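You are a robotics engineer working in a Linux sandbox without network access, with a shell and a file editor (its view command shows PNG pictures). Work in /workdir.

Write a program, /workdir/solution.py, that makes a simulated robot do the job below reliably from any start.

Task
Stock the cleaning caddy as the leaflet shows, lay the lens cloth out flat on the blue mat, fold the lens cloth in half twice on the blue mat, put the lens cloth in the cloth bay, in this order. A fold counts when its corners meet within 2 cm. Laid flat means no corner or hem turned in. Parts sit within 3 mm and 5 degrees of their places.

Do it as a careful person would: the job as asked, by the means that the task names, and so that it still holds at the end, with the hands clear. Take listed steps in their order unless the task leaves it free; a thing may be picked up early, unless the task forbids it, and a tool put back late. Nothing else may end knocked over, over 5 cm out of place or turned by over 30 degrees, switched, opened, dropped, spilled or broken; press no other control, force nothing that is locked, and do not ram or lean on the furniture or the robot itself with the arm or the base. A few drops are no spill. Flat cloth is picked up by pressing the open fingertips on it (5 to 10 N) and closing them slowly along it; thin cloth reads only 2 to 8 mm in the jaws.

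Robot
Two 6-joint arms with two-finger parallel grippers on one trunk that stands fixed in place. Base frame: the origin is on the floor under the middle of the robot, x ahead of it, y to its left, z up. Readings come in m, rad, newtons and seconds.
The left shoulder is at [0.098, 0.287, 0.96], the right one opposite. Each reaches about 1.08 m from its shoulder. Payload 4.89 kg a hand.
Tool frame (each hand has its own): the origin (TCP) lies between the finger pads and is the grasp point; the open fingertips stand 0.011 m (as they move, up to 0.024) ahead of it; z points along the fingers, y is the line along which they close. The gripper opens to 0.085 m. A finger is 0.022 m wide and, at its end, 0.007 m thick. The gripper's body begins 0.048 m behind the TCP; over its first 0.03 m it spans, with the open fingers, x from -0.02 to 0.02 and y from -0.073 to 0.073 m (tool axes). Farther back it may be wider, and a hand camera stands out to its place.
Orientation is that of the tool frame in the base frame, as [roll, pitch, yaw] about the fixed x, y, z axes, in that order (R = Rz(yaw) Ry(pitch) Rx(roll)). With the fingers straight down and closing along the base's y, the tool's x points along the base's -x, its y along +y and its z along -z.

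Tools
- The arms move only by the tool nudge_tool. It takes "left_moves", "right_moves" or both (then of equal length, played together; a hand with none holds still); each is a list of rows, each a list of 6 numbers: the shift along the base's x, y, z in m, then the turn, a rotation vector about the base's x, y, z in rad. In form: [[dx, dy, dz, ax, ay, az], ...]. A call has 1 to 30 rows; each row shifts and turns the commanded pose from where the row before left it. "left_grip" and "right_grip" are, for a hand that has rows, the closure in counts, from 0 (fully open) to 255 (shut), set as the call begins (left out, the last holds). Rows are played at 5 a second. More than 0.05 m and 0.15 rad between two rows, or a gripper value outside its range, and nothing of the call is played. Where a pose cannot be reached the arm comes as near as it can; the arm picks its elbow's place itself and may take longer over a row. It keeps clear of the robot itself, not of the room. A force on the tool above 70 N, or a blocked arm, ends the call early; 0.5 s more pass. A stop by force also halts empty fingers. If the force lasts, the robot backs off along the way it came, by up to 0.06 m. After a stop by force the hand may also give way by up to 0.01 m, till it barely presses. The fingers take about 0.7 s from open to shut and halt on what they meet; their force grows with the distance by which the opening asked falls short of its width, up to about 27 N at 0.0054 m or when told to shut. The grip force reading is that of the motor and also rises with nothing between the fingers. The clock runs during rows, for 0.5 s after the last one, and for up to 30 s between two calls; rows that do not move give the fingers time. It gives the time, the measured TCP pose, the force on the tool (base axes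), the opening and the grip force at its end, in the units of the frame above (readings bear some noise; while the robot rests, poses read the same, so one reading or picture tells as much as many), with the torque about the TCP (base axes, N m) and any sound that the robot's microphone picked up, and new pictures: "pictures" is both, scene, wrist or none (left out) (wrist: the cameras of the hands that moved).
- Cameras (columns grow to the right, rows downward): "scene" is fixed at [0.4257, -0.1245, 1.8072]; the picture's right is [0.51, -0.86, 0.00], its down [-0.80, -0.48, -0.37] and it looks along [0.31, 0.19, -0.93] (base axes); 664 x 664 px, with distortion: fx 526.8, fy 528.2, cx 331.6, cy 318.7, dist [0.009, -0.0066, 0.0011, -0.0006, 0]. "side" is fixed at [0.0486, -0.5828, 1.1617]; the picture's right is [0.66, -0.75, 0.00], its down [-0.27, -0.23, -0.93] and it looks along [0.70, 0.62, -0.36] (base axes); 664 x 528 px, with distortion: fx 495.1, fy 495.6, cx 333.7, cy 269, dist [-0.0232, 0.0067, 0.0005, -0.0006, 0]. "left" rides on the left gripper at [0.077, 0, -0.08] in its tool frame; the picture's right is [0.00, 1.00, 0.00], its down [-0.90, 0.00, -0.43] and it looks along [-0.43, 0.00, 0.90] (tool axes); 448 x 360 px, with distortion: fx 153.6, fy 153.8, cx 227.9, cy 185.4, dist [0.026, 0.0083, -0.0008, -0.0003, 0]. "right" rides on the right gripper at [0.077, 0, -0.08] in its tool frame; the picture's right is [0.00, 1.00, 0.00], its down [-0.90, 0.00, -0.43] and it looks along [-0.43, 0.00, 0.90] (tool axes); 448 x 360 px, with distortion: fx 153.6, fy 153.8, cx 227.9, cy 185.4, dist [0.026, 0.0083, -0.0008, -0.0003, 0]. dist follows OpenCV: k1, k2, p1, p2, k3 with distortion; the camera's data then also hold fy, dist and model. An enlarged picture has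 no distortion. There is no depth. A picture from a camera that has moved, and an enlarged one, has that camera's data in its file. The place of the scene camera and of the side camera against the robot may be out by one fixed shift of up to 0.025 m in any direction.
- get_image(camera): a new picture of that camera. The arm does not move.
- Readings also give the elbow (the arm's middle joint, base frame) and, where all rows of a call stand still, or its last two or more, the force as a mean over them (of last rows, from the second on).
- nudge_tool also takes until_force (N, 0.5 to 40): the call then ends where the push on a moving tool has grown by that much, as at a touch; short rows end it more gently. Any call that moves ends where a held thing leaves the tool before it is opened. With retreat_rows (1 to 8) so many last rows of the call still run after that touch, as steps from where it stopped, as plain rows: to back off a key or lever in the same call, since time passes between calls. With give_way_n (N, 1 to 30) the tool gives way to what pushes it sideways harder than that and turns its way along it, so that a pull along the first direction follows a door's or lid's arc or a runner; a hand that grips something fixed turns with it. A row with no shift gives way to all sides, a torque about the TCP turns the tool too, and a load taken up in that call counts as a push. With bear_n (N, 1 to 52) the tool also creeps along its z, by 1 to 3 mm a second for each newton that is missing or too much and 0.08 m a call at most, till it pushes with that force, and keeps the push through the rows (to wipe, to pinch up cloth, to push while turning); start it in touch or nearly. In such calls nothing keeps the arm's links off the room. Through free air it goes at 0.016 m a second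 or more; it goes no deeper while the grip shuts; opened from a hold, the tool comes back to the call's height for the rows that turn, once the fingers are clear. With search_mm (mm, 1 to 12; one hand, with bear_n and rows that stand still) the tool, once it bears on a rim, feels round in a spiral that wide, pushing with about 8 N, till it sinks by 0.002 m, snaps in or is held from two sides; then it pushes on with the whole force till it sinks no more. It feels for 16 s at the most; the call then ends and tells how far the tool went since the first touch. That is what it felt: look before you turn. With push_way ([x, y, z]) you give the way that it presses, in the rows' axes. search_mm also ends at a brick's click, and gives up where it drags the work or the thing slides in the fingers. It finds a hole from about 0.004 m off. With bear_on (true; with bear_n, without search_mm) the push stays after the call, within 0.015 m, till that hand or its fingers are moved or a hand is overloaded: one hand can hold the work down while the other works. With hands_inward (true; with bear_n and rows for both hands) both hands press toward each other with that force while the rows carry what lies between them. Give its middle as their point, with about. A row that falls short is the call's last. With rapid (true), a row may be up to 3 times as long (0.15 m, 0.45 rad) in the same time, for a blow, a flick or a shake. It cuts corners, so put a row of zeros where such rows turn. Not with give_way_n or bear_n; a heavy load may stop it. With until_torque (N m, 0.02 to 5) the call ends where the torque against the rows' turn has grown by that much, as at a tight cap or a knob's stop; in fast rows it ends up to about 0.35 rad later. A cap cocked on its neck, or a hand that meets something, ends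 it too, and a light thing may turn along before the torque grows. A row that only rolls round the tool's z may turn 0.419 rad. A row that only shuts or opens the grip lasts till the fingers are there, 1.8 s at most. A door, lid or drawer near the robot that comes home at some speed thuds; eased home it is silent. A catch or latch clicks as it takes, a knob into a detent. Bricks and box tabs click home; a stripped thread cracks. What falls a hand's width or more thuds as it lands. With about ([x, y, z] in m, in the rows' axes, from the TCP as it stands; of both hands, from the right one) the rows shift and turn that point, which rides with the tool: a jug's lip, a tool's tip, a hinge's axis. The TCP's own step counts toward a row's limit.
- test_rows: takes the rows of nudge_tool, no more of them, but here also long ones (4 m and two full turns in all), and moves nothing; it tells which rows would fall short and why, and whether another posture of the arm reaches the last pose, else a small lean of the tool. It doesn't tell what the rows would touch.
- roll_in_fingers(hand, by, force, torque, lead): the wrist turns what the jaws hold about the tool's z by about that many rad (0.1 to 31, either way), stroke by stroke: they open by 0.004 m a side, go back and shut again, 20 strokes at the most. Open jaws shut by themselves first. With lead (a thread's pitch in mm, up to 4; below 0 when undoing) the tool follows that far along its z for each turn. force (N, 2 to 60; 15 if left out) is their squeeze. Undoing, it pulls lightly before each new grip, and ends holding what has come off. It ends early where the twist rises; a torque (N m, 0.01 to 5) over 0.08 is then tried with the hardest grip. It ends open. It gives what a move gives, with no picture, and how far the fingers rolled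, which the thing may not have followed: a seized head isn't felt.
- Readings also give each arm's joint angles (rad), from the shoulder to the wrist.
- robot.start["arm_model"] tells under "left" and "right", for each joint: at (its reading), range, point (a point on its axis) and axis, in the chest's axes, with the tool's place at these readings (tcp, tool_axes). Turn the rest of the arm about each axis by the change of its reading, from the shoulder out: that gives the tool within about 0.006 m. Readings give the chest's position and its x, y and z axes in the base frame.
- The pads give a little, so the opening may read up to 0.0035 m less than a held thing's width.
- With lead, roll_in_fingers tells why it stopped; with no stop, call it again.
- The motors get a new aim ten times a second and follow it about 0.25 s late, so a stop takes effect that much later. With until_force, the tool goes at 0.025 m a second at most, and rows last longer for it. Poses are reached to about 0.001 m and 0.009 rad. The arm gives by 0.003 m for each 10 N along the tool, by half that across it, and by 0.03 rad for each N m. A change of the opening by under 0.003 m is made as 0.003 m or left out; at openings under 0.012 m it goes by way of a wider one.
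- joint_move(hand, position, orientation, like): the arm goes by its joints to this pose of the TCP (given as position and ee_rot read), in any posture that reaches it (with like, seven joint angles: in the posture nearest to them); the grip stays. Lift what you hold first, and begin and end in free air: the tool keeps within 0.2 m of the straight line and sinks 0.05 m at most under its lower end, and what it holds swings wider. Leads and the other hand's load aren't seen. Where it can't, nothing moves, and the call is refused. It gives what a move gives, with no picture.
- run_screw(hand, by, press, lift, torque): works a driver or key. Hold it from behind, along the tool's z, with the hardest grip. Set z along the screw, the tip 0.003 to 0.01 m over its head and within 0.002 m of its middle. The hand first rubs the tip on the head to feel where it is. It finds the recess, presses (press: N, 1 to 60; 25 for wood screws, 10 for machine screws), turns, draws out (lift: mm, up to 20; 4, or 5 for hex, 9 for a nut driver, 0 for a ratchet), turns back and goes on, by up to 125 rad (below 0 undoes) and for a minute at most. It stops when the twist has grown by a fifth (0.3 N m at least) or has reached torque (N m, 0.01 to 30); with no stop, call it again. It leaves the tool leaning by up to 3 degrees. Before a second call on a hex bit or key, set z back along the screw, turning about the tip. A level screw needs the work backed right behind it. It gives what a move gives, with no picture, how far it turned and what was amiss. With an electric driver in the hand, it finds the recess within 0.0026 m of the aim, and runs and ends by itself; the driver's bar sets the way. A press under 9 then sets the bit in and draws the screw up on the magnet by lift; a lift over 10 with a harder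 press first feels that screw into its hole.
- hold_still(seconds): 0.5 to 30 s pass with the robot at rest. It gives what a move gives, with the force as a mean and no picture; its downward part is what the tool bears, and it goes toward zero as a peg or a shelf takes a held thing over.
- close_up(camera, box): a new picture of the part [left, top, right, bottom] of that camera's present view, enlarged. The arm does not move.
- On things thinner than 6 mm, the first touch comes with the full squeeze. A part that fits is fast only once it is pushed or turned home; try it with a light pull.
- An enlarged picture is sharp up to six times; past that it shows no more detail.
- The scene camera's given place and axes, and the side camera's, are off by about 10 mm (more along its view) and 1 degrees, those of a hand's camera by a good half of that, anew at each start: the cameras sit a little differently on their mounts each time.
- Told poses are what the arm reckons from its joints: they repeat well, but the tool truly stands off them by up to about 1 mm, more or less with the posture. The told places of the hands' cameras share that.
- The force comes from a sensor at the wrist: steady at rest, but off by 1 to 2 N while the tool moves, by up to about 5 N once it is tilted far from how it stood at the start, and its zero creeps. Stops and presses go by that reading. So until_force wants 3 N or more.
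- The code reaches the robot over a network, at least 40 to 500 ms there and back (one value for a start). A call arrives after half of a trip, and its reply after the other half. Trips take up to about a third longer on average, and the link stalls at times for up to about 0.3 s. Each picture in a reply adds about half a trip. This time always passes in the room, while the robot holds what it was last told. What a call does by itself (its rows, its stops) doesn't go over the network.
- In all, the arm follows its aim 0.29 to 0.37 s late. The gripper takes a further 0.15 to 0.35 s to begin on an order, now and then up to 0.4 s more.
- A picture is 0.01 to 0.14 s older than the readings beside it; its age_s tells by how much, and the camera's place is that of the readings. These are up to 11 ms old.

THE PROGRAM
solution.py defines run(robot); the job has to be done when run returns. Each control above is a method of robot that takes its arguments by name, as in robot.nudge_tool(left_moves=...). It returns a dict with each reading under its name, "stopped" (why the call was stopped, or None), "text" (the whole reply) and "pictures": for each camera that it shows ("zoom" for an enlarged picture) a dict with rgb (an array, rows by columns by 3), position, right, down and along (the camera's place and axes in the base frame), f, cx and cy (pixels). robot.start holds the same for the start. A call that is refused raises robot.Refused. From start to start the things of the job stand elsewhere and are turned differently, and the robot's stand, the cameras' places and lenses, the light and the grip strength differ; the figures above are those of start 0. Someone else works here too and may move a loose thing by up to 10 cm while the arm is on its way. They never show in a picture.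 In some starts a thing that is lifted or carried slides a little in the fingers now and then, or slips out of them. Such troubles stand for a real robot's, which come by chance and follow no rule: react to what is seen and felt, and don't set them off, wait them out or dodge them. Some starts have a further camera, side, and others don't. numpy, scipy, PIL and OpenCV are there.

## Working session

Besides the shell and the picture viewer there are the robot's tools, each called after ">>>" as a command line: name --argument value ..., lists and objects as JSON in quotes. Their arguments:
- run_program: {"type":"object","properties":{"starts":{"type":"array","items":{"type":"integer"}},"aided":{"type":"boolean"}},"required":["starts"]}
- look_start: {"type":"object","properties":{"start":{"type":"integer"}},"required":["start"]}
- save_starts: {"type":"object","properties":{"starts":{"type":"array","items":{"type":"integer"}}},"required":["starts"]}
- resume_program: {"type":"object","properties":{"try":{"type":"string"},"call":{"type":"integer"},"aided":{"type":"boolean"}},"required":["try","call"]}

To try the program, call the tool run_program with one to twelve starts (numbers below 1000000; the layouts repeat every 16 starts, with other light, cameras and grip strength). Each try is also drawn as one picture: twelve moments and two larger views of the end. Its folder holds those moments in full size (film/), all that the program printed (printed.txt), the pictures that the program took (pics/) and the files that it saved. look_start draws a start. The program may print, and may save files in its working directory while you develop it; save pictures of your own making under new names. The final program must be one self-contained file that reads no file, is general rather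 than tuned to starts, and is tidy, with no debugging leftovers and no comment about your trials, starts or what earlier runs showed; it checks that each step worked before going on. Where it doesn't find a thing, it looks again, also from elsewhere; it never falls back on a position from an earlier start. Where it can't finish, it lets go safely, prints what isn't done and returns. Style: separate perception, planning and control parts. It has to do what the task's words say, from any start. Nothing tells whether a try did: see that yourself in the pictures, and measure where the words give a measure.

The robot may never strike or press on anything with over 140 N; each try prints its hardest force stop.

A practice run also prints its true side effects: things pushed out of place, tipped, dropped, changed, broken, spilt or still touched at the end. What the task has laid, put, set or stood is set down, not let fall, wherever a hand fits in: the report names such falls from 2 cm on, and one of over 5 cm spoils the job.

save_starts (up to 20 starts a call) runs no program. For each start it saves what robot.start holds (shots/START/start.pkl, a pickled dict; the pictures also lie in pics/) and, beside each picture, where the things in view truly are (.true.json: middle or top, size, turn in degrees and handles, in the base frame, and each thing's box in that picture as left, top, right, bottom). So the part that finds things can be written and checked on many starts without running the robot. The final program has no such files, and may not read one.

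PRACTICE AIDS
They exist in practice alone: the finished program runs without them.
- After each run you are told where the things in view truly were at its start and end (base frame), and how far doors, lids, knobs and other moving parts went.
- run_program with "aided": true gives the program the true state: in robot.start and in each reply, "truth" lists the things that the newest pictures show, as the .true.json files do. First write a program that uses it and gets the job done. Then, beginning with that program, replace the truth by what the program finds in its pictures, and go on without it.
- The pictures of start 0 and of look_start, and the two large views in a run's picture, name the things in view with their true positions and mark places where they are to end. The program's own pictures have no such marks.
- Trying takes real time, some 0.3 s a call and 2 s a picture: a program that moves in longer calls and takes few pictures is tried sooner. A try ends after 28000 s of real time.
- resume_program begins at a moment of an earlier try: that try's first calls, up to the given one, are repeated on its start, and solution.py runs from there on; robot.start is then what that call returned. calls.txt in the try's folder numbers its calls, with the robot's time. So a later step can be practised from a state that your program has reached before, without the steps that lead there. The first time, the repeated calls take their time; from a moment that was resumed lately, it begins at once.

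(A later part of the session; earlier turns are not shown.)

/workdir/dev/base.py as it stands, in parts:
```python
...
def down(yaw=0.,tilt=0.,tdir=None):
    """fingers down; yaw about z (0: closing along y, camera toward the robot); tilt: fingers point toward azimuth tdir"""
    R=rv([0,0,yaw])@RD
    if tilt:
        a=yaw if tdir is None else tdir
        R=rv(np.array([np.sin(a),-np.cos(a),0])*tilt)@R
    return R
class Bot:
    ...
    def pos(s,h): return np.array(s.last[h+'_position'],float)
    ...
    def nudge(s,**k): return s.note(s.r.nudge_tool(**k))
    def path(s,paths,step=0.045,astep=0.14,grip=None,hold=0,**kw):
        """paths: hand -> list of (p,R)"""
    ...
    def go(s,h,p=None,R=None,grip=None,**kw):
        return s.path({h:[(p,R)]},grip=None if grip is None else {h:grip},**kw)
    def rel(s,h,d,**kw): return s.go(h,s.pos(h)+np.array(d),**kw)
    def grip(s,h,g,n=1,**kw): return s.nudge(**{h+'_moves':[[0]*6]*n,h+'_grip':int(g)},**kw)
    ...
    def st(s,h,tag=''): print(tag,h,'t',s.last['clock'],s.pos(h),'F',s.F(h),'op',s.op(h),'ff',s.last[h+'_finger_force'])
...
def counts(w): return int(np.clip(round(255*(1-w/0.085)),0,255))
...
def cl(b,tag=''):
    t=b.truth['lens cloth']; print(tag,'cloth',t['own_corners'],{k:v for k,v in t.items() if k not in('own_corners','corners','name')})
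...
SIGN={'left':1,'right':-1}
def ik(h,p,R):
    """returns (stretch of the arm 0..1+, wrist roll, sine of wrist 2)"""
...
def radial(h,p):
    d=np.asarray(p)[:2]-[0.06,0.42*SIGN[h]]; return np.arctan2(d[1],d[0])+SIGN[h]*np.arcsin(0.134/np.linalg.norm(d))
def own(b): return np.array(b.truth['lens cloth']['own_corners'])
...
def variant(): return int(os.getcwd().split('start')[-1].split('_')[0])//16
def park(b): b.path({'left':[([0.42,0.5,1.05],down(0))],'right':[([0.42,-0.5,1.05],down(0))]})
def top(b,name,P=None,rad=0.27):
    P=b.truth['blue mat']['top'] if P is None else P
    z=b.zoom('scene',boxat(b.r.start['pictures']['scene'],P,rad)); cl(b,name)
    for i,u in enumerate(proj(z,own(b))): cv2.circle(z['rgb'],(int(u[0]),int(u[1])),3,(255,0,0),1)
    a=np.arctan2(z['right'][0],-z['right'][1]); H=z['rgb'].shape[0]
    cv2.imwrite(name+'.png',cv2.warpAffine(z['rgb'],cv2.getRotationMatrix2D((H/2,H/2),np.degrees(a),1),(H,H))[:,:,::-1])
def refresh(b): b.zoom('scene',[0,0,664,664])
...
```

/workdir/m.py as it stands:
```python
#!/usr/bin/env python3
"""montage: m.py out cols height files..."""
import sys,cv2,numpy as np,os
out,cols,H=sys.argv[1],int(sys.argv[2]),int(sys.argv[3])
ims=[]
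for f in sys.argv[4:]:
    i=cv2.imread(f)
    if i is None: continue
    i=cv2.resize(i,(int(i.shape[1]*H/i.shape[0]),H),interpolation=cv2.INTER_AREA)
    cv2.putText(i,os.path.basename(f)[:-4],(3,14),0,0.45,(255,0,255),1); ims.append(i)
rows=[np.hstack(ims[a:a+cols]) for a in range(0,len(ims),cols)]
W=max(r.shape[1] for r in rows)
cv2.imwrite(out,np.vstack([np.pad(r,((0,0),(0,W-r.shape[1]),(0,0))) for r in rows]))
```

>>> run_program --starts '[14,30,46,62,78,94,110,126,142]' --aided true

```text
start 14: the program ran to its end; ended at 45 s after 20 calls; force stops 0; side effects: none; picture: runs/009_start14/film.png
truly, at the start (base frame, m): cleaning caddy middle [0.79, -0.414, 0.755], turned 96.0 degrees; lens cleaner bottle middle [0.714, 0.153, 0.786], turned -45.0 degrees; rinse bottle middle [0.643, 0.147, 0.786], turned -80.0 degrees; air blower middle [0.799, 0.206, 0.801], turned -88.0 degrees; swab tube middle [0.646, 0.393, 0.782], turned -19.0 degrees; lens brush middle [0.775, 0.454, 0.787], turned 88.0 degrees; loupe middle [0.757, 0.372, 0.767], turned 134.0 degrees; lens tissue pack middle [0.684, 0.22, 0.776], turned -158.0 degrees; lens cloth middle [0.906, 0.259, 0.747], its own corners [[0.894, 0.351, 0.756], [0.889, 0.133, 0.741], [0.914, 0.297, 0.744], [0.916, 0.204, 0.757]], 35% lying open; blue mat top [0.818, -0.075, 0.742], turned -90.0 degrees; cloth bay top [0.855, -0.406, 0.744], turned 96.0 degrees
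truly, at the end (base frame, m): cleaning caddy middle [0.79, -0.414, 0.755], turned 96.0 degrees; lens cleaner bottle middle [0.714, 0.153, 0.786], turned -45.0 degrees; rinse bottle middle [0.643, 0.147, 0.786], turned -80.0 degrees; air blower middle [0.799, 0.206, 0.801], turned -88.0 degrees; swab tube middle [0.646, 0.393, 0.782], turned -19.0 degrees; lens brush middle [0.775, 0.454, 0.787], turned 88.0 degrees; loupe middle [0.757, 0.372, 0.767], turned 134.0 degrees; lens tissue pack middle [0.684, 0.22, 0.776], turned -158.0 degrees; lens cloth middle [0.839, -0.071, 0.748], its own corners [[0.844, -0.166, 0.744], [0.909, -0.109, 0.744], [0.806, -0.213, 0.749], [0.681, -0.038, 0.748]], 51% lying open; blue mat top [0.818, -0.075, 0.742], turned -90.0 degrees; cloth bay top [0.855, -0.406, 0.744], turned 96.0 degrees

start 30: the program ran to its end; ended at 46 s after 20 calls; force stops 0; side effects: none; picture: runs/009_start30/film.png
truly, at the start (base frame, m): cleaning caddy middle [0.79, -0.413, 0.755], turned 96.0 degrees; lens cleaner bottle middle [0.713, 0.153, 0.786], turned -45.0 degrees; rinse bottle middle [0.643, 0.147, 0.786], turned -80.0 degrees; air blower middle [0.799, 0.206, 0.801], turned -88.0 degrees; swab tube middle [0.646, 0.393, 0.782], turned -19.0 degrees; lens brush middle [0.775, 0.454, 0.787], turned 88.0 degrees; loupe middle [0.757, 0.372, 0.767], turned 134.0 degrees; lens tissue pack middle [0.684, 0.22, 0.776], turned -158.0 degrees; lens cloth middle [0.906, 0.26, 0.747], its own corners [[0.894, 0.352, 0.756], [0.889, 0.134, 0.741], [0.914, 0.298, 0.744], [0.916, 0.205, 0.757]], 35% lying open; blue mat top [0.818, -0.075, 0.742], turned -90.0 degrees; cloth bay top [0.855, -0.406, 0.744], turned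 96.0 degrees
truly, at the end (base frame, m): cleaning caddy middle [0.79, -0.413, 0.755], turned 96.0 degrees; lens cleaner bottle middle [0.713, 0.153, 0.786], turned -45.0 degrees; rinse bottle middle [0.643, 0.147, 0.786], turned -80.0 degrees; air blower middle [0.799, 0.206, 0.801], turned -88.0 degrees; swab tube middle [0.646, 0.393, 0.782], turned -19.0 degrees; lens brush middle [0.775, 0.454, 0.787], turned 88.0 degrees; loupe middle [0.757, 0.372, 0.767], turned 134.0 degrees; lens tissue pack middle [0.684, 0.22, 0.776], turned -158.0 degrees; lens cloth middle [0.783, 0.071, 0.757], its own corners [[0.717, 0.002, 0.762], [0.756, -0.034, 0.743], [0.839, 0.029, 0.748], [0.881, 0.053, 0.749]], 24% lying open; blue mat top [0.818, -0.075, 0.742], turned -90.0 degrees; cloth bay top [0.855, -0.406, 0.744], turned 96.0 degrees

start 46: the program ran to its end; ended at 48 s after 20 calls; force stops 0; side effects: none; picture: runs/009_start46/film.png
truly, at the start (base frame, m): cleaning caddy middle [0.79, -0.414, 0.755], turned 96.0 degrees; lens cleaner bottle middle [0.714, 0.153, 0.786], turned -45.0 degrees; rinse bottle middle [0.643, 0.147, 0.786], turned -80.0 degrees; air blower middle [0.799, 0.206, 0.801], turned -88.0 degrees; swab tube middle [0.646, 0.393, 0.782], turned -19.0 degrees; lens brush middle [0.775, 0.454, 0.787], turned 88.0 degrees; loupe middle [0.757, 0.372, 0.767], turned 134.0 degrees; lens tissue pack middle [0.684, 0.22, 0.776], turned -158.0 degrees; lens cloth middle [0.906, 0.259, 0.747], its own corners [[0.894, 0.351, 0.756], [0.889, 0.133, 0.741], [0.914, 0.297, 0.744], [0.916, 0.204, 0.757]], 35% lying open; blue mat top [0.818, -0.075, 0.742], turned -90.0 degrees; cloth bay top [0.855, -0.406, 0.744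], turned 96.0 degrees
truly, at the end (base frame, m): cleaning caddy middle [0.79, -0.414, 0.755], turned 96.0 degrees; lens cleaner bottle middle [0.714, 0.153, 0.786], turned -45.0 degrees; rinse bottle middle [0.643, 0.147, 0.786], turned -80.0 degrees; air blower middle [0.799, 0.206, 0.801], turned -88.0 degrees; swab tube middle [0.646, 0.393, 0.782], turned -19.0 degrees; lens brush middle [0.775, 0.454, 0.787], turned 88.0 degrees; loupe middle [0.757, 0.372, 0.767], turned 134.0 degrees; lens tissue pack middle [0.684, 0.22, 0.776], turned -158.0 degrees; lens cloth middle [0.684, -0.08, 0.763], its own corners [[0.749, -0.062, 0.743], [0.695, -0.151, 0.743], [0.569, -0.11, 0.761], [0.764, -0.106, 0.772]], 21% lying open; blue mat top [0.818, -0.075, 0.742], turned -90.0 degrees; cloth bay top [0.855, -0.406, 0.744], turned 96.0 degrees

start 62: the program ran to its end; ended at 38 s after 20 calls; force stops 0; side effects: none; picture: runs/009_start62/film.png
truly, at the start (base frame, m): cleaning caddy middle [0.79, -0.413, 0.755], turned 96.0 degrees; lens cleaner bottle middle [0.713, 0.153, 0.786], turned -45.0 degrees; rinse bottle middle [0.643, 0.147, 0.786], turned -80.0 degrees; air blower middle [0.799, 0.206, 0.801], turned -88.0 degrees; swab tube middle [0.646, 0.393, 0.782], turned -19.0 degrees; lens brush middle [0.775, 0.454, 0.787], turned 88.0 degrees; loupe middle [0.757, 0.372, 0.767], turned 134.0 degrees; lens tissue pack middle [0.684, 0.22, 0.776], turned -158.0 degrees; lens cloth middle [0.906, 0.26, 0.747], its own corners [[0.894, 0.352, 0.756], [0.889, 0.134, 0.741], [0.914, 0.298, 0.744], [0.916, 0.205, 0.757]], 35% lying open; blue mat top [0.818, -0.075, 0.742], turned -90.0 degrees; cloth bay top [0.855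, -0.406, 0.744], turned 96.0 degrees
truly, at the end (base frame, m): cleaning caddy middle [0.79, -0.413, 0.755], turned 96.0 degrees; lens cleaner bottle middle [0.713, 0.153, 0.786], turned -45.0 degrees; rinse bottle middle [0.643, 0.147, 0.786], turned -80.0 degrees; air blower middle [0.799, 0.206, 0.801], turned -88.0 degrees; swab tube middle [0.646, 0.393, 0.782], turned -19.0 degrees; lens brush middle [0.775, 0.454, 0.787], turned 88.0 degrees; loupe middle [0.757, 0.372, 0.767], turned 134.0 degrees; lens tissue pack middle [0.684, 0.22, 0.776], turned -158.0 degrees; lens cloth middle [0.795, -0.11, 0.749], its own corners [[0.997, -0.195, 0.752], [0.852, -0.138, 0.747], [0.585, -0.093, 0.745], [0.863, -0.095, 0.747]], 39% lying open; blue mat top [0.818, -0.075, 0.742], turned -90.0 degrees; cloth bay top [0.855, -0.406, 0.744], turned 96.0 degrees

start 78: the program ran to its end; ended at 55 s after 27 calls; force stops 0; side effects: none; picture: runs/009_start78/film.png
truly, at the start (base frame, m): cleaning caddy middle [0.79, -0.414, 0.755], turned 96.0 degrees; lens cleaner bottle middle [0.714, 0.153, 0.786], turned -45.0 degrees; rinse bottle middle [0.643, 0.147, 0.786], turned -80.0 degrees; air blower middle [0.799, 0.206, 0.801], turned -88.0 degrees; swab tube middle [0.646, 0.393, 0.782], turned -19.0 degrees; lens brush middle [0.775, 0.454, 0.787], turned 88.0 degrees; loupe middle [0.757, 0.372, 0.767], turned 134.0 degrees; lens tissue pack middle [0.684, 0.22, 0.776], turned -158.0 degrees; lens cloth middle [0.906, 0.259, 0.747], its own corners [[0.894, 0.351, 0.756], [0.889, 0.133, 0.741], [0.914, 0.297, 0.744], [0.916, 0.204, 0.757]], 35% lying open; blue mat top [0.818, -0.075, 0.742], turned -90.0 degrees; cloth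 bay top [0.855, -0.406, 0.744], turned 96.0 degrees
truly, at the end (base frame, m): cleaning caddy middle [0.79, -0.414, 0.755], turned 96.0 degrees; lens cleaner bottle middle [0.714, 0.153, 0.786], turned -45.0 degrees; rinse bottle middle [0.643, 0.146, 0.786], turned -80.0 degrees; air blower middle [0.799, 0.206, 0.801], turned -88.0 degrees; swab tube middle [0.646, 0.393, 0.782], turned -19.0 degrees; lens brush middle [0.775, 0.454, 0.787], turned 88.0 degrees; loupe middle [0.757, 0.372, 0.767], turned 134.0 degrees; lens tissue pack middle [0.684, 0.22, 0.776], turned -158.0 degrees; lens cloth middle [0.692, -0.087, 0.753], its own corners [[0.732, 0.053, 0.743], [0.708, -0.21, 0.743], [0.649, -0.239, 0.755], [0.831, -0.016, 0.743]], 43% lying open; blue mat top [0.818, -0.075, 0.742], turned -90.0 degrees; cloth bay top [0.855, -0.406, 0.744], turned 96.0 degrees

start 94: the program ran to its end; ended at 55 s after 27 calls; force stops 1, the hardest at 103 N; side effects: none; picture: runs/009_start94/film.png
truly, at the start (base frame, m): cleaning caddy middle [0.79, -0.414, 0.755], turned 96.0 degrees; lens cleaner bottle middle [0.714, 0.153, 0.786], turned -45.0 degrees; rinse bottle middle [0.643, 0.147, 0.786], turned -80.0 degrees; air blower middle [0.799, 0.206, 0.801], turned -88.0 degrees; swab tube middle [0.646, 0.393, 0.782], turned -19.0 degrees; lens brush middle [0.775, 0.454, 0.787], turned 88.0 degrees; loupe middle [0.757, 0.372, 0.767], turned 134.0 degrees; lens tissue pack middle [0.684, 0.22, 0.776], turned -158.0 degrees; lens cloth middle [0.906, 0.259, 0.747], its own corners [[0.894, 0.351, 0.756], [0.889, 0.133, 0.741], [0.914, 0.297, 0.744], [0.916, 0.204, 0.757]], 35% lying open; blue mat top [0.818, -0.075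, 0.742], turned -90.0 degrees; cloth bay top [0.855, -0.406, 0.744], turned 96.0 degrees
truly, at the end (base frame, m): cleaning caddy middle [0.79, -0.414, 0.755], turned 96.0 degrees; lens cleaner bottle middle [0.714, 0.153, 0.786], turned -45.0 degrees; rinse bottle middle [0.643, 0.146, 0.786], turned -80.0 degrees; air blower middle [0.799, 0.206, 0.801], turned -88.0 degrees; swab tube middle [0.646, 0.393, 0.782], turned -19.0 degrees; lens brush middle [0.775, 0.454, 0.787], turned 88.0 degrees; loupe middle [0.757, 0.372, 0.767], turned 134.0 degrees; lens tissue pack middle [0.684, 0.22, 0.776], turned -158.0 degrees; lens cloth middle [0.83, -0.211, 0.752], its own corners [[0.836, -0.232, 0.744], [0.838, -0.18, 0.743], [0.647, -0.216, 0.743], [0.928, -0.2, 0.749]], 33% lying open; blue mat top [0.818, -0.075, 0.742], turned -90.0 degrees; cloth bay top [0.855, -0.406, 0.744], turned 96.0 degrees

start 110: the program ran to its end; ended at 33 s after 10 calls; force stops 0; side effects: cc cloth is still touched; picture: runs/009_start110/film.png
truly, at the start (base frame, m): cleaning caddy middle [0.79, -0.414, 0.755], turned 96.0 degrees; lens cleaner bottle middle [0.714, 0.153, 0.786], turned -45.0 degrees; rinse bottle middle [0.643, 0.147, 0.786], turned -80.0 degrees; air blower middle [0.799, 0.206, 0.801], turned -88.0 degrees; swab tube middle [0.646, 0.393, 0.782], turned -19.0 degrees; lens brush middle [0.775, 0.454, 0.787], turned 88.0 degrees; loupe middle [0.757, 0.372, 0.767], turned 134.0 degrees; lens tissue pack middle [0.684, 0.22, 0.776], turned -158.0 degrees; lens cloth middle [0.906, 0.259, 0.747], its own corners [[0.894, 0.351, 0.756], [0.889, 0.133, 0.741], [0.914, 0.297, 0.744], [0.916, 0.204, 0.757]], 35% lying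 open; blue mat top [0.818, -0.075, 0.742], turned -90.0 degrees; cloth bay top [0.855, -0.406, 0.744], turned 96.0 degrees
truly, at the end (base frame, m): cleaning caddy middle [0.79, -0.414, 0.755], turned 96.0 degrees; lens cleaner bottle middle [0.714, 0.153, 0.786], turned -45.0 degrees; rinse bottle middle [0.643, 0.147, 0.786], turned -80.0 degrees; air blower middle [0.799, 0.206, 0.801], turned -88.0 degrees; swab tube middle [0.646, 0.393, 0.782], turned -19.0 degrees; lens brush middle [0.775, 0.454, 0.787], turned 88.0 degrees; loupe middle [0.757, 0.372, 0.767], turned 134.0 degrees; lens tissue pack middle [0.684, 0.22, 0.776], turned -158.0 degrees; lens cloth middle [0.758, -0.002, 0.997], its own corners [[0.758, -0.003, 1.221], [0.778, -0.059, 0.932], [0.741, 0.016, 0.823], [0.784, -0.069, 0.945]], 11% lying open; blue mat top [0.818, -0.075, 0.742], turned -90.0 degrees; cloth bay top [0.855, -0.406, 0.744], turned 96.0 degrees

start 126: the program ran to its end; ended at 31 s after 10 calls; force stops 0; side effects: cc cloth is still touched; picture: runs/009_start126/film.png
truly, at the start (base frame, m): cleaning caddy middle [0.79, -0.414, 0.755], turned 96.0 degrees; lens cleaner bottle middle [0.714, 0.153, 0.786], turned -45.0 degrees; rinse bottle middle [0.643, 0.147, 0.786], turned -80.0 degrees; air blower middle [0.799, 0.206, 0.801], turned -88.0 degrees; swab tube middle [0.646, 0.393, 0.782], turned -19.0 degrees; lens brush middle [0.775, 0.454, 0.787], turned 88.0 degrees; loupe middle [0.757, 0.372, 0.767], turned 134.0 degrees; lens tissue pack middle [0.684, 0.22, 0.776], turned -158.0 degrees; lens cloth middle [0.906, 0.259, 0.747], its own corners [[0.894, 0.351, 0.756], [0.889, 0.133, 0.741], [0.914, 0.297, 0.744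], [0.916, 0.204, 0.757]], 35% lying open; blue mat top [0.818, -0.075, 0.742], turned -90.0 degrees; cloth bay top [0.855, -0.406, 0.744], turned 96.0 degrees
truly, at the end (base frame, m): cleaning caddy middle [0.79, -0.414, 0.755], turned 96.0 degrees; lens cleaner bottle middle [0.714, 0.153, 0.786], turned -45.0 degrees; rinse bottle middle [0.643, 0.147, 0.786], turned -80.0 degrees; air blower middle [0.799, 0.206, 0.801], turned -88.0 degrees; swab tube middle [0.646, 0.393, 0.782], turned -19.0 degrees; lens brush middle [0.775, 0.454, 0.787], turned 88.0 degrees; loupe middle [0.757, 0.372, 0.767], turned 134.0 degrees; lens tissue pack middle [0.684, 0.22, 0.776], turned -158.0 degrees; lens cloth middle [0.782, -0.014, 1.076], its own corners [[0.776, -0.011, 1.22], [0.749, -0.047, 0.931], [0.789, -0.05, 0.926], [0.784, -0.028, 1.063]], 11% lying open; blue mat top [0.818, -0.075, 0.742], turned -90.0 degrees; cloth bay top [0.855, -0.406, 0.744], turned 96.0 degrees

start 142: the program ran to its end; ended at 29 s after 10 calls; force stops 0; side effects: cc cloth is still touched; picture: runs/009_start142/film.png
truly, at the start (base frame, m): cleaning caddy middle [0.79, -0.414, 0.755], turned 96.0 degrees; lens cleaner bottle middle [0.714, 0.153, 0.786], turned -45.0 degrees; rinse bottle middle [0.643, 0.147, 0.786], turned -80.0 degrees; air blower middle [0.799, 0.206, 0.801], turned -88.0 degrees; swab tube middle [0.646, 0.393, 0.782], turned -19.0 degrees; lens brush middle [0.775, 0.454, 0.787], turned 88.0 degrees; loupe middle [0.757, 0.372, 0.767], turned 134.0 degrees; lens tissue pack middle [0.684, 0.22, 0.776], turned -158.0 degrees; lens cloth middle [0.906, 0.259, 0.747], its own corners [[0.894, 0.351, 0.756], [0.889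, 0.133, 0.741], [0.914, 0.297, 0.744], [0.916, 0.204, 0.757]], 35% lying open; blue mat top [0.818, -0.075, 0.742], turned -90.0 degrees; cloth bay top [0.855, -0.406, 0.744], turned 96.0 degrees
truly, at the end (base frame, m): cleaning caddy middle [0.79, -0.414, 0.755], turned 96.0 degrees; lens cleaner bottle middle [0.714, 0.153, 0.786], turned -45.0 degrees; rinse bottle middle [0.643, 0.147, 0.786], turned -80.0 degrees; air blower middle [0.799, 0.206, 0.801], turned -88.0 degrees; swab tube middle [0.646, 0.393, 0.782], turned -19.0 degrees; lens brush middle [0.775, 0.454, 0.787], turned 88.0 degrees; loupe middle [0.757, 0.372, 0.767], turned 134.0 degrees; lens tissue pack middle [0.684, 0.22, 0.776], turned -158.0 degrees; lens cloth middle [0.779, -0.017, 1.087], its own corners [[0.769, -0.007, 1.225], [0.728, -0.031, 0.941], [0.77, 0.012, 0.943], [0.771, -0.055, 1.075]], 12% lying open; blue mat top [0.818, -0.075, 0.742], turned -90.0 degrees; cloth bay top [0.855, -0.406, 0.744], turned 96.0 degrees
```

```bash
cd /workdir; for s in 14 30 46 62 78 94 110 126 142; do d=runs/009_start$s; echo == $s; grep -v "^stopped" $d/log.txt | cut -c1-200 | tail -n 4; cp $d/top.png v/t$s.png 2>/dev/null; done; ./m.py v/3.png 4 330 v/t{14,30,46,62,78,94}.png runs/009_start78/h.png
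```

```text
== 14
pinched left t 10.3 [0.8743 0.3253 0.7674] F [ 2.4 -0.9  7. ] op 0.0067 ff 37.3
 right t 22.7 [ 0.723  -0.0569  1.0153] F [1.4 0.7 0.8] op 0.0016 ff 43.9
hang cloth [[0.697, -0.027, 1.011], [0.756, -0.048, 1.201], [0.789, -0.082, 0.966], [0.751, 0.026, 0.877]] {'centre': [0.76, -0.029, 1.058], 'top_z': 1.245, 'lies_open': 0.16}
top cloth [[0.844, -0.166, 0.744], [0.909, -0.109, 0.744], [0.806, -0.213, 0.749], [0.681, -0.038, 0.748]] {'centre': [0.839, -0.071, 0.748], 'top_z': 0.776, 'lies_open': 0.51}
== 30
pinched left t 9.3 [0.8748 0.327  0.7679] F [1.5 0.8 6.9] op 0.0085 ff 22.1
 right t 21.7 [ 0.7545 -0.0832  1.0186] F [ 1.4  1.8 -0.1] op 0.0 ff 24.0
hang cloth [[0.717, 0.002, 0.762], [0.756, -0.034, 0.743], [0.839, 0.029, 0.748], [0.881, 0.053, 0.749]] {'centre': [0.783, 0.071, 0.757], 'top_z': 0.803, 'lies_open': 0.24}
top cloth [[0.717, 0.002, 0.762], [0.756, -0.034, 0.743], [0.839, 0.029, 0.748], [0.881, 0.053, 0.749]] {'centre': [0.783, 0.071, 0.757], 'top_z': 0.803, 'lies_open': 0.24}
== 46
pinched left t 10.4 [0.8745 0.3256 0.7669] F [ 0.8 -1.   7.8] op 0.0076 ff 34.4
 right t 24.5 [0.7729 0.0149 0.9689] F [-1.7 -3.9  1.5] op 0.0014 ff 36.7
hang cloth [[0.757, -0.002, 1.057], [0.811, -0.077, 1.146], [0.749, -0.051, 1.206], [0.831, -0.036, 1.137]] {'centre': [0.773, -0.031, 1.168], 'top_z': 1.254, 'lies_open': 0.13}
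top cloth [[0.749, -0.062, 0.743], [0.695, -0.151, 0.743], [0.569, -0.11, 0.761], [0.764, -0.106, 0.772]] {'centre': [0.684, -0.08, 0.763], 'top_z': 0.807, 'lies_open': 0.21}
== 62
pinched left t 9.2 [0.8752 0.3272 0.768 ] F [1.3 0.2 7.6] op 0.0055 ff 30.7
 right t 21.2 [ 0.8171 -0.0001  0.9673] F [ 6.6  1.4 -0.9] op 0.0015 ff 42.8
hang cloth [[0.803, 0.005, 0.887], [0.783, 0.038, 1.068], [0.763, -0.045, 1.207], [0.789, -0.02, 1.007]] {'centre': [0.779, -0.029, 1.094], 'top_z': 1.253, 'lies_open': 0.12}
top cloth [[0.997, -0.195, 0.752], [0.852, -0.138, 0.747], [0.585, -0.093, 0.745], [0.863, -0.095, 0.747]] {'centre': [0.795, -0.11, 0.749], 'top_z': 0.772, 'lies_open': 0.39}
== 78
hang cloth [[0.739, 0.016, 1.031], [0.724, -0.094, 1.256], [0.754, -0.046, 1.214], [0.737, 0.012, 1.032]] {'centre': [0.718, -0.016, 1.164], 'top_z': 1.266, 'lies_open': 0.11}
 left t 37.3 [0.7339 0.0169 1.0434] F [ 1.1 -1.2  0.2] op 0.0025 ff 22.7
 cloth [[0.85, 0.054, 1.059], [0.835, -0.215, 1.138], [0.801, -0.207, 1.112], [0.876, -0.019, 0.977]] {'centre': [0.819, -0.086, 1.108], 'top_z': 1.17, 'lies_open': 0.23}
top cloth [[0.732, 0.053, 0.743], [0.708, -0.21, 0.743], [0.649, -0.239, 0.755], [0.831, -0.016, 0.743]] {'centre': [0.692, -0.087, 0.753], 'top_z': 0.786, 'lies_open': 0.43}
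== 94
hang cloth [[0.783, -0.057, 0.866], [0.798, 0.051, 0.995], [0.775, -0.042, 1.203], [0.804, -0.009, 0.984]] {'centre': [0.777, -0.027, 1.063], 'top_z': 1.246, 'lies_open': 0.1}
 left t 38.6 [ 0.7048 -0.0174  1.2244] F [-2.1  1.5  0.2] op 0.0281 ff 23.8
 cloth [[0.833, -0.206, 0.748], [0.783, -0.154, 0.872], [0.815, -0.206, 1.093], [0.862, -0.177, 0.864]] {'centre': [0.824, -0.186, 0.944], 'top_z': 1.125, 'lies_open': 0.1}
top cloth [[0.836, -0.232, 0.744], [0.838, -0.18, 0.743], [0.647, -0.216, 0.743], [0.928, -0.2, 0.749]] {'centre': [0.83, -0.211, 0.752], 'top_z': 0.779, 'lies_open': 0.33}
== 110
 left t 27.5 [0.8857 0.3432 0.7722] F [-0.1  0.4  0.5] op 0.0036 ff 3.5
 cloth [[0.758, -0.003, 1.221], [0.77, -0.066, 0.933], [0.73, 0.005, 0.823], [0.775, -0.076, 0.946]] {'centre': [0.753, -0.007, 0.997], 'top_z': 1.221, 'lies_open': 0.11}
 left t 33.2 [0.7499 0.0005 1.2185] F [-0.8 -0.4  0.2] op 0.0036 ff 3.7
== 126
 left t 24.1 [0.8827 0.3396 0.7744] F [ 0.6 -0.7  3.5] op 0.0025 ff 44.1
 cloth [[0.776, -0.011, 1.22], [0.755, -0.035, 0.929], [0.797, -0.039, 0.925], [0.786, -0.022, 1.062]] {'centre': [0.786, -0.01, 1.076], 'top_z': 1.22, 'lies_open': 0.11}
 left t 30.1 [0.7501 0.0002 1.2175] F [ 0.6 -0.7 -0.4] op 0.0025 ff 43.8
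== 142
 left t 23.3 [0.8861 0.3433 0.7673] F [ 1.5 -1.   1.9] op 0.0033 ff 10.3
 cloth [[0.769, -0.007, 1.225], [0.727, -0.028, 0.94], [0.769, 0.012, 0.943], [0.77, -0.055, 1.075]] {'centre': [0.778, -0.017, 1.087], 'top_z': 1.225, 'lies_open': 0.12}
 left t 28.9 [0.7498 0.     1.2181] F [0.6 0.  0.1] op 0.0033 ff 9.2
```

View /workdir/v/3.png

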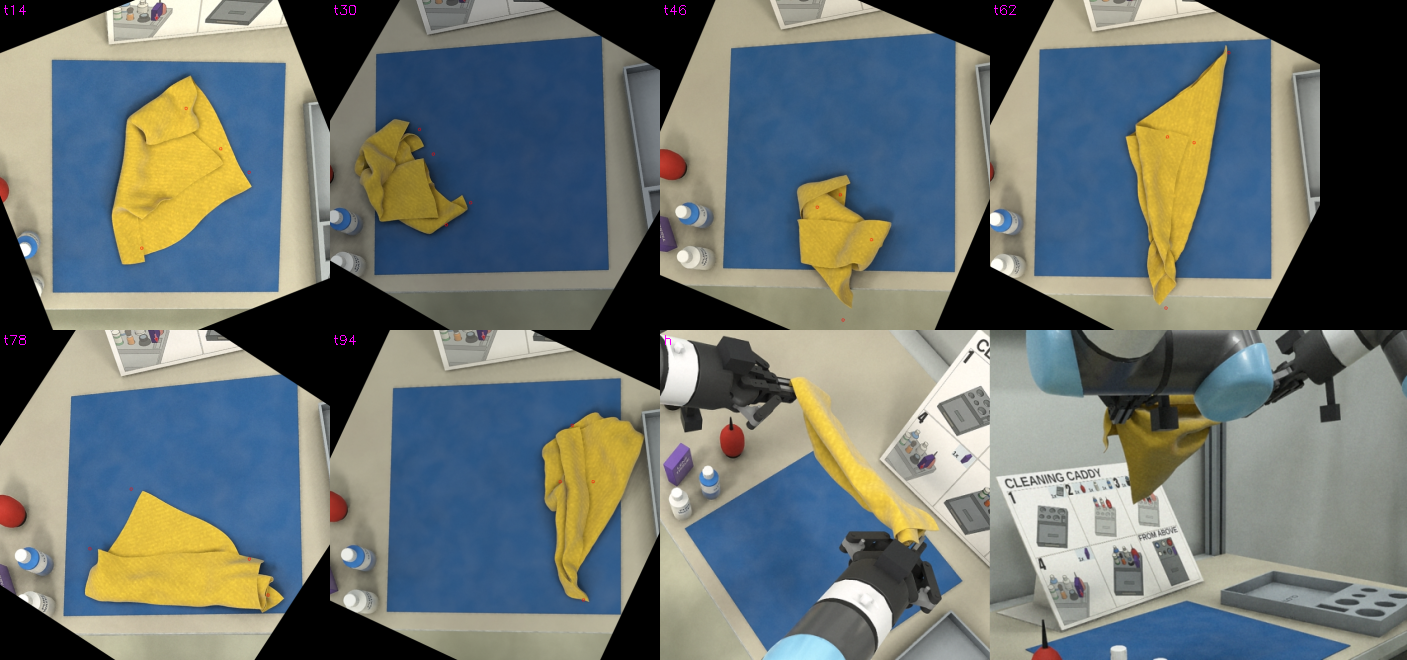

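```bash
cd /workdir && cat >> dev/base.py <<'EOF'
def fit(h,p,yaw,t0=0.0,lim=0.975):
    for t in np.arange(t0,1.5,0.03):
        R=down(yaw,t,radial(h,p))
        if ik(h,p,R)[0]<lim: break
    return R
def wrap(a,half=np.pi): return (a+half)%(2*half)-half
def pinch_at(b,h,P,close_az,w=0.05,force=7,z=0.742):
    """close_az: azimuth of the closing line"""
    yaw=radial(h,P)+wrap(close_az-np.pi/2-radial(h,P),np.pi/2)
    p=np.array([P[0],P[1],z+0.035]); R=fit(h,p,yaw)
    tilt=np.arccos(-R[2,2])
    if tilt>0.02: R=down(radial(h,P),tilt); yaw=radial(h,P)
    tip=np.array([P[0],P[1],z]); p=tip-0.023*R[:,2]+[0,0,0.011*np.sin(tilt)]
    b.path({h:[(p+[0,0,0.10],R),(p+[0,0,0.014],R)]},grip={h:counts(w)})
    b.rel(h,[0,0,-0.03],step=0.005,until_force=3)
    b.nudge(**{h+'_moves':[[0]*6]*2,'bear_n':force,h+'_grip':255,'push_way':[0,0,-1]}); b.st(h,'pinched tilt %.2f'%tilt)
    return yaw
def liftlay(b,yaws,sep,c,xe=0.66,x0=0.99):
    """yaws: the hands' yaws that put the held line along y"""
    def both(x,z,w): return {h:[(np.array([x,c+SIGN[h]*w/2,z]),fit(h,[x,c+SIGN[h]*w/2,z],yaws[h]))] for h in SIGN}
    b.path({h:[(b.pos(h)+[0,0,0.12],fit(h,b.pos(h)+[0,0,0.12],yaws[h]))] for h in SIGN},step=0.03)
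    b.path(both(0.85,1.10,sep),step=0.035,hold=2); refresh(b); cl(b,'lifted'); b.st('left'); b.st('right')
    P={h:[] for h in SIGN}
    for x,z in [(x0,1.08),(x0,1.04)]+[(x0+(xe-x0)*k,1.04+(0.769-1.04)*min(1,k*1.05)) for k in np.linspace(0.1,1,10)]:
        for h,v in both(x,z,sep).items(): P[h]+=v
    b.path(P,step=0.03)
    b.path({h:[(None,None)] for h in SIGN},grip={h:counts(0.04) for h in SIGN},hold=2)
    b.path({h:[(b.pos(h)+[0,0,0.1],None)] for h in SIGN})
EOF
cat > dev/e8.py <<'EOF'
def run(robot):
    b=Bot(robot); v=variant(); c=-0.075
    A,B=own(b)[:2]; P=A+np.array([-0.707,-0.707,0])*0.011
    b.path({'right':[([0.6,-0.2,1.0],None)],'left':[([P[0],P[1],0.92],down(0.785))]},grip={'left':counts(0.055)})
    b.go('left',[P[0],P[1],0.772],step=0.03)
    for w in (0.035,0.015,0): b.grip('left',counts(w))
    b.st('left')
    yr=pinch_at(b,'right',B+[[-0.015,-0.005,0],[-0.02,0.005,0]][v%2],np.pi/2+0.7,w=[0.05,0.06][v%2],z=0.74)
    liftlay(b,{'left':0.785-np.pi*0,'right':yr},0.25,c)
    park(b); top(b,'top1')
    # second round: the far corners
    C=own(b); far=C[np.argsort(-C[:,0])[:2]]; far=far[np.argsort(-far[:,1])]; M=C.mean(0); ys={}
    for h,p in zip(('left','right'),far):
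        d=(M-p)/np.linalg.norm(M-p)
        ys[h]=pinch_at(b,h,p+d*[0.02,0.03,0.04][v//2%3],0,w=[0.03,0.04,0.05][v//2%3])
    liftlay(b,ys,0.24,c)
    park(b); top(b,'top2')
EOF
cat dev/base.py dev/e8.py > solution.py
```

```text
(no output)
```

>>> run_program --starts '[14,30,46,62]' --aided true

```text
start 14: the program ran to its end; ended at 77 s after 30 calls; force stops 0; side effects: none; picture: runs/010_start14/film.png
truly, at the start (base frame, m): cleaning caddy middle [0.79, -0.414, 0.755], turned 96.0 degrees; lens cleaner bottle middle [0.714, 0.153, 0.786], turned -45.0 degrees; rinse bottle middle [0.643, 0.147, 0.786], turned -80.0 degrees; air blower middle [0.799, 0.206, 0.801], turned -88.0 degrees; swab tube middle [0.646, 0.393, 0.782], turned -19.0 degrees; lens brush middle [0.775, 0.454, 0.787], turned 88.0 degrees; loupe middle [0.757, 0.372, 0.767], turned 134.0 degrees; lens tissue pack middle [0.684, 0.22, 0.776], turned -158.0 degrees; lens cloth middle [0.906, 0.259, 0.747], its own corners [[0.894, 0.351, 0.756], [0.889, 0.133, 0.741], [0.914, 0.297, 0.744], [0.916, 0.204, 0.757]], 35% lying open; blue mat top [0.818, -0.075, 0.742], turned -90.0 degrees; cloth bay top [0.855, -0.406, 0.744], turned 96.0 degrees
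truly, at the end (base frame, m): cleaning caddy middle [0.79, -0.414, 0.755], turned 96.0 degrees; lens cleaner bottle middle [0.714, 0.153, 0.786], turned -45.0 degrees; rinse bottle middle [0.643, 0.147, 0.786], turned -80.0 degrees; air blower middle [0.799, 0.206, 0.801], turned -88.0 degrees; swab tube middle [0.646, 0.393, 0.782], turned -19.0 degrees; lens brush middle [0.775, 0.454, 0.787], turned 88.0 degrees; loupe middle [0.757, 0.372, 0.767], turned 134.0 degrees; lens tissue pack middle [0.684, 0.22, 0.776], turned -158.0 degrees; lens cloth middle [1.003, -0.176, 0.765], its own corners [[0.972, -0.125, 0.743], [1.035, -0.249, 0.762], [1.082, -0.17, 0.794], [1.028, -0.18, 0.753]], 18% lying open; blue mat top [0.818, -0.075, 0.742], turned -90.0 degrees; cloth bay top [0.855, -0.406, 0.744], turned 96.0 degrees

start 30: the program ran to its end; ended at 81 s after 30 calls; force stops 0; side effects: none; picture: runs/010_start30/film.png
truly, at the start (base frame, m): cleaning caddy middle [0.79, -0.413, 0.755], turned 96.0 degrees; lens cleaner bottle middle [0.713, 0.153, 0.786], turned -45.0 degrees; rinse bottle middle [0.643, 0.147, 0.786], turned -80.0 degrees; air blower middle [0.799, 0.206, 0.801], turned -88.0 degrees; swab tube middle [0.646, 0.393, 0.782], turned -19.0 degrees; lens brush middle [0.775, 0.454, 0.787], turned 88.0 degrees; loupe middle [0.757, 0.372, 0.767], turned 134.0 degrees; lens tissue pack middle [0.684, 0.22, 0.776], turned -158.0 degrees; lens cloth middle [0.906, 0.26, 0.747], its own corners [[0.894, 0.352, 0.756], [0.889, 0.134, 0.741], [0.914, 0.298, 0.744], [0.916, 0.205, 0.757]], 35% lying open; blue mat top [0.818, -0.075, 0.742], turned -90.0 degrees; cloth bay top [0.855, -0.406, 0.744], turned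 96.0 degrees
truly, at the end (base frame, m): cleaning caddy middle [0.79, -0.413, 0.755], turned 96.0 degrees; lens cleaner bottle middle [0.713, 0.153, 0.786], turned -45.0 degrees; rinse bottle middle [0.643, 0.147, 0.786], turned -80.0 degrees; air blower middle [0.799, 0.206, 0.801], turned -88.0 degrees; swab tube middle [0.646, 0.393, 0.782], turned -19.0 degrees; lens brush middle [0.775, 0.454, 0.787], turned 88.0 degrees; loupe middle [0.757, 0.372, 0.767], turned 134.0 degrees; lens tissue pack middle [0.684, 0.22, 0.776], turned -158.0 degrees; lens cloth middle [0.813, -0.194, 0.753], its own corners [[0.64, -0.223, 0.769], [0.872, -0.17, 0.765], [0.86, -0.194, 0.743], [0.896, -0.185, 0.762]], 39% lying open; blue mat top [0.818, -0.075, 0.742], turned -90.0 degrees; cloth bay top [0.855, -0.406, 0.744], turned 96.0 degrees

start 46: the program ran to its end; ended at 91 s after 30 calls; force stops 0; side effects: none; picture: runs/010_start46/film.png
truly, at the start (base frame, m): cleaning caddy middle [0.79, -0.414, 0.755], turned 96.0 degrees; lens cleaner bottle middle [0.714, 0.153, 0.786], turned -45.0 degrees; rinse bottle middle [0.643, 0.147, 0.786], turned -80.0 degrees; air blower middle [0.799, 0.206, 0.801], turned -88.0 degrees; swab tube middle [0.646, 0.393, 0.782], turned -19.0 degrees; lens brush middle [0.775, 0.454, 0.787], turned 88.0 degrees; loupe middle [0.757, 0.372, 0.767], turned 134.0 degrees; lens tissue pack middle [0.684, 0.22, 0.776], turned -158.0 degrees; lens cloth middle [0.906, 0.259, 0.747], its own corners [[0.894, 0.351, 0.756], [0.889, 0.133, 0.741], [0.914, 0.297, 0.744], [0.916, 0.204, 0.757]], 35% lying open; blue mat top [0.818, -0.075, 0.742], turned -90.0 degrees; cloth bay top [0.855, -0.406,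 0.744], turned 96.0 degrees
truly, at the end (base frame, m): cleaning caddy middle [0.79, -0.414, 0.755], turned 96.0 degrees; lens cleaner bottle middle [0.714, 0.153, 0.786], turned -45.0 degrees; rinse bottle middle [0.643, 0.147, 0.786], turned -80.0 degrees; air blower middle [0.799, 0.206, 0.801], turned -88.0 degrees; swab tube middle [0.646, 0.393, 0.782], turned -19.0 degrees; lens brush middle [0.775, 0.454, 0.787], turned 88.0 degrees; loupe middle [0.757, 0.372, 0.767], turned 134.0 degrees; lens tissue pack middle [0.684, 0.22, 0.776], turned -158.0 degrees; lens cloth middle [0.758, -0.054, 0.744], its own corners [[0.876, 0.121, 0.742], [0.927, -0.169, 0.745], [0.649, -0.218, 0.756], [0.672, 0.065, 0.745]], 88% lying open; blue mat top [0.818, -0.075, 0.742], turned -90.0 degrees; cloth bay top [0.855, -0.406, 0.744], turned 96.0 degrees

start 62: the program ran to its end; ended at 84 s after 30 calls; force stops 1, the hardest at 70 N; side effects: none; picture: runs/010_start62/film.png
truly, at the start (base frame, m): cleaning caddy middle [0.79, -0.413, 0.755], turned 96.0 degrees; lens cleaner bottle middle [0.713, 0.153, 0.786], turned -45.0 degrees; rinse bottle middle [0.643, 0.147, 0.786], turned -80.0 degrees; air blower middle [0.799, 0.206, 0.801], turned -88.0 degrees; swab tube middle [0.646, 0.393, 0.782], turned -19.0 degrees; lens brush middle [0.775, 0.454, 0.787], turned 88.0 degrees; loupe middle [0.757, 0.372, 0.767], turned 134.0 degrees; lens tissue pack middle [0.684, 0.22, 0.776], turned -158.0 degrees; lens cloth middle [0.906, 0.26, 0.747], its own corners [[0.894, 0.352, 0.756], [0.889, 0.134, 0.741], [0.914, 0.298, 0.744], [0.916, 0.205, 0.757]], 35% lying open; blue mat top [0.818, -0.075, 0.742], turned -90.0 degrees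; cloth bay top [0.855, -0.406, 0.744], turned 96.0 degrees
truly, at the end (base frame, m): cleaning caddy middle [0.79, -0.413, 0.755], turned 96.0 degrees; lens cleaner bottle middle [0.713, 0.153, 0.786], turned -45.0 degrees; rinse bottle middle [0.643, 0.147, 0.786], turned -80.0 degrees; air blower middle [0.799, 0.206, 0.801], turned -88.0 degrees; swab tube middle [0.646, 0.393, 0.782], turned -19.0 degrees; lens brush middle [0.775, 0.454, 0.787], turned 88.0 degrees; loupe middle [0.757, 0.372, 0.767], turned 134.0 degrees; lens tissue pack middle [0.684, 0.22, 0.776], turned -158.0 degrees; lens cloth middle [0.732, -0.089, 0.747], its own corners [[0.885, 0.044, 0.746], [0.823, -0.251, 0.743], [0.686, -0.133, 0.753], [0.667, 0.065, 0.743]], 66% lying open; blue mat top [0.818, -0.075, 0.742], turned -90.0 degrees; cloth bay top [0.855, -0.406, 0.744], turned 96.0 degrees
```

```bash
cd /workdir; for s in 14 30 46 62; do d=runs/010_start$s; echo == $s; grep -v "^stopped" $d/log.txt | cut -c1-190 | grep -v "^ "; cp $d/top1.png v/t$s.png;  cp $d/top2.png v/u$s.png; done; ./m.py v/3.png 4 330 v/t{14,30,46,62}.png v/u{14,30,46,62}.png
```

```text
== 14
pinched tilt 0.36 right t 24.2 [0.8665 0.1252 0.7691] F [-1.7  2.3  6.9] op 0.0026 ff 43.9
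lifted cloth [[0.863, 0.05, 1.093], [0.862, -0.184, 1.077], [0.858, -0.195, 0.809], [0.815, 0.044, 0.826]] {'centre': [0.829, -0.095, 0.96], 'top_z': 1.099, 'lies_open': 0.12}
top1 cloth [[0.674, 0.024, 0.747], [0.692, -0.214, 0.754], [0.901, -0.245, 0.743], [0.877, 0.055, 0.743]] {'centre': [0.758, -0.106, 0.746], 'top_z': 0.766, 'lies_open': 0.8}
pinched tilt 0.00 left t 54.8 [0.8673 0.0379 0.7672] F [-2.9  0.8  7.5] op 0.0016 ff 6.7
pinched tilt 0.00 right t 61.9 [ 0.8882 -0.2296  0.7691] F [-3.3  0.9  8.2] op 0.0019 ff 43.5
lifted cloth [[0.839, 0.079, 0.804], [0.882, -0.212, 0.813], [0.852, -0.207, 1.073], [0.886, 0.032, 1.082]] {'centre': [0.862, -0.074, 0.95], 'top_z': 1.093, 'lies_open': 0.15}
top2 cloth [[0.972, -0.125, 0.743], [1.035, -0.249, 0.762], [1.082, -0.17, 0.794], [1.028, -0.18, 0.753]] {'centre': [1.003, -0.176, 0.765], 'top_z': 0.821, 'lies_open': 0.18}
== 30
pinched tilt 0.36 right t 24.5 [0.8618 0.1371 0.7692] F [1.3 6.4 1.7] op 0.0053 ff 29.3
lifted cloth [[0.858, 0.044, 1.093], [0.873, -0.177, 1.075], [0.889, -0.141, 0.839], [0.808, 0.003, 0.823]] {'centre': [0.844, -0.111, 0.968], 'top_z': 1.098, 'lies_open': 0.14}
top1 cloth [[0.993, -0.166, 0.754], [0.88, -0.3, 0.762], [1.002, -0.17, 0.744], [0.957, -0.026, 0.743]] {'centre': [0.908, -0.192, 0.752], 'top_z': 0.797, 'lies_open': 0.42}
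pinched tilt 1.47 left t 49.8 [ 0.8646 -0.0309  0.9051] F [-0.6  1.3  3.3] op 0.0 ff 24.4
pinched tilt 0.24 right t 61.8 [ 0.9765 -0.1696  0.7691] F [ 1.  -0.8  6.8] op 0.0025 ff 4.1
lifted cloth [[0.864, -0.193, 1.076], [0.848, -0.147, 0.826], [0.867, -0.197, 0.743], [0.844, -0.198, 0.811]] {'centre': [0.821, -0.197, 0.882], 'top_z': 1.092, 'lies_open': 0.11}
top2 cloth [[0.64, -0.223, 0.769], [0.872, -0.17, 0.765], [0.86, -0.194, 0.743], [0.896, -0.185, 0.762]] {'centre': [0.813, -0.194, 0.753], 'top_z': 0.778, 'lies_open': 0.39}
== 46
pinched tilt 0.36 right t 26.9 [0.8664 0.1254 0.7707] F [-1.6  2.2  6.8] op 0.0025 ff 36.6
lifted cloth [[0.855, 0.044, 1.095], [0.865, -0.183, 1.076], [0.865, -0.199, 0.811], [0.801, 0.035, 0.832]] {'centre': [0.831, -0.091, 0.963], 'top_z': 1.096, 'lies_open': 0.13}
top1 cloth [[0.67, 0.036, 0.752], [0.69, -0.2, 0.766], [0.912, -0.215, 0.743], [0.888, 0.03, 0.743]] {'centre': [0.756, -0.098, 0.746], 'top_z': 0.773, 'lies_open': 0.8}
pinched tilt 0.03 left t 59.4 [0.8693 0.0086 0.7668] F [0.8 2.  7.2] op 0.0025 ff 36.7
pinched tilt 0.00 right t 70.2 [ 0.8914 -0.1932  0.7681] F [-0.4  0.1  7. ] op 0.0025 ff 36.4
lifted cloth [[0.823, 0.102, 0.834], [0.83, -0.188, 0.808], [0.852, -0.218, 1.075], [0.863, 0.045, 1.068]] {'centre': [0.839, -0.064, 0.965], 'top_z': 1.09, 'lies_open': 0.16}
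top2 cloth [[0.876, 0.121, 0.742], [0.927, -0.169, 0.745], [0.649, -0.218, 0.756], [0.672, 0.065, 0.745]] {'centre': [0.758, -0.054, 0.744], 'top_z': 0.758, 'lies_open': 0.88}
== 62
pinched tilt 0.36 right t 29.6 [0.8613 0.138  0.7689] F [0.8 7.  7.9] op 0.0048 ff 42.7
lifted cloth [[0.861, 0.046, 1.093], [0.873, -0.181, 1.082], [0.88, -0.126, 0.852], [0.842, -0.003, 0.816]] {'centre': [0.852, -0.111, 0.972], 'top_z': 1.102, 'lies_open': 0.14}
top1 cloth [[0.799, -0.168, 0.745], [0.791, -0.261, 0.755], [0.984, -0.151, 0.743], [0.912, -0.019, 0.743]] {'centre': [0.884, -0.166, 0.755], 'top_z': 0.791, 'lies_open': 0.4}
pinched tilt 0.27 left t 57.9 [ 0.8989 -0.0446  0.7691] F [-0.9  3.5  5.9] op 0.0024 ff 18.0
pinched tilt 0.15 right t 65.0 [ 0.95   -0.1522  0.7719] F [-0.9 -0.2  4.6] op 0.0015 ff 42.5
lifted cloth [[0.825, 0.037, 0.824], [0.791, -0.232, 0.89], [0.877, -0.156, 1.068], [0.853, 0.056, 1.065]] {'centre': [0.836, -0.089, 0.986], 'top_z': 1.087, 'lies_open': 0.2}
top2 cloth [[0.885, 0.044, 0.746], [0.823, -0.251, 0.743], [0.686, -0.133, 0.753], [0.667, 0.065, 0.743]] {'centre': [0.732, -0.089, 0.747], 'top_z': 0.769, 'lies_open': 0.66}
```

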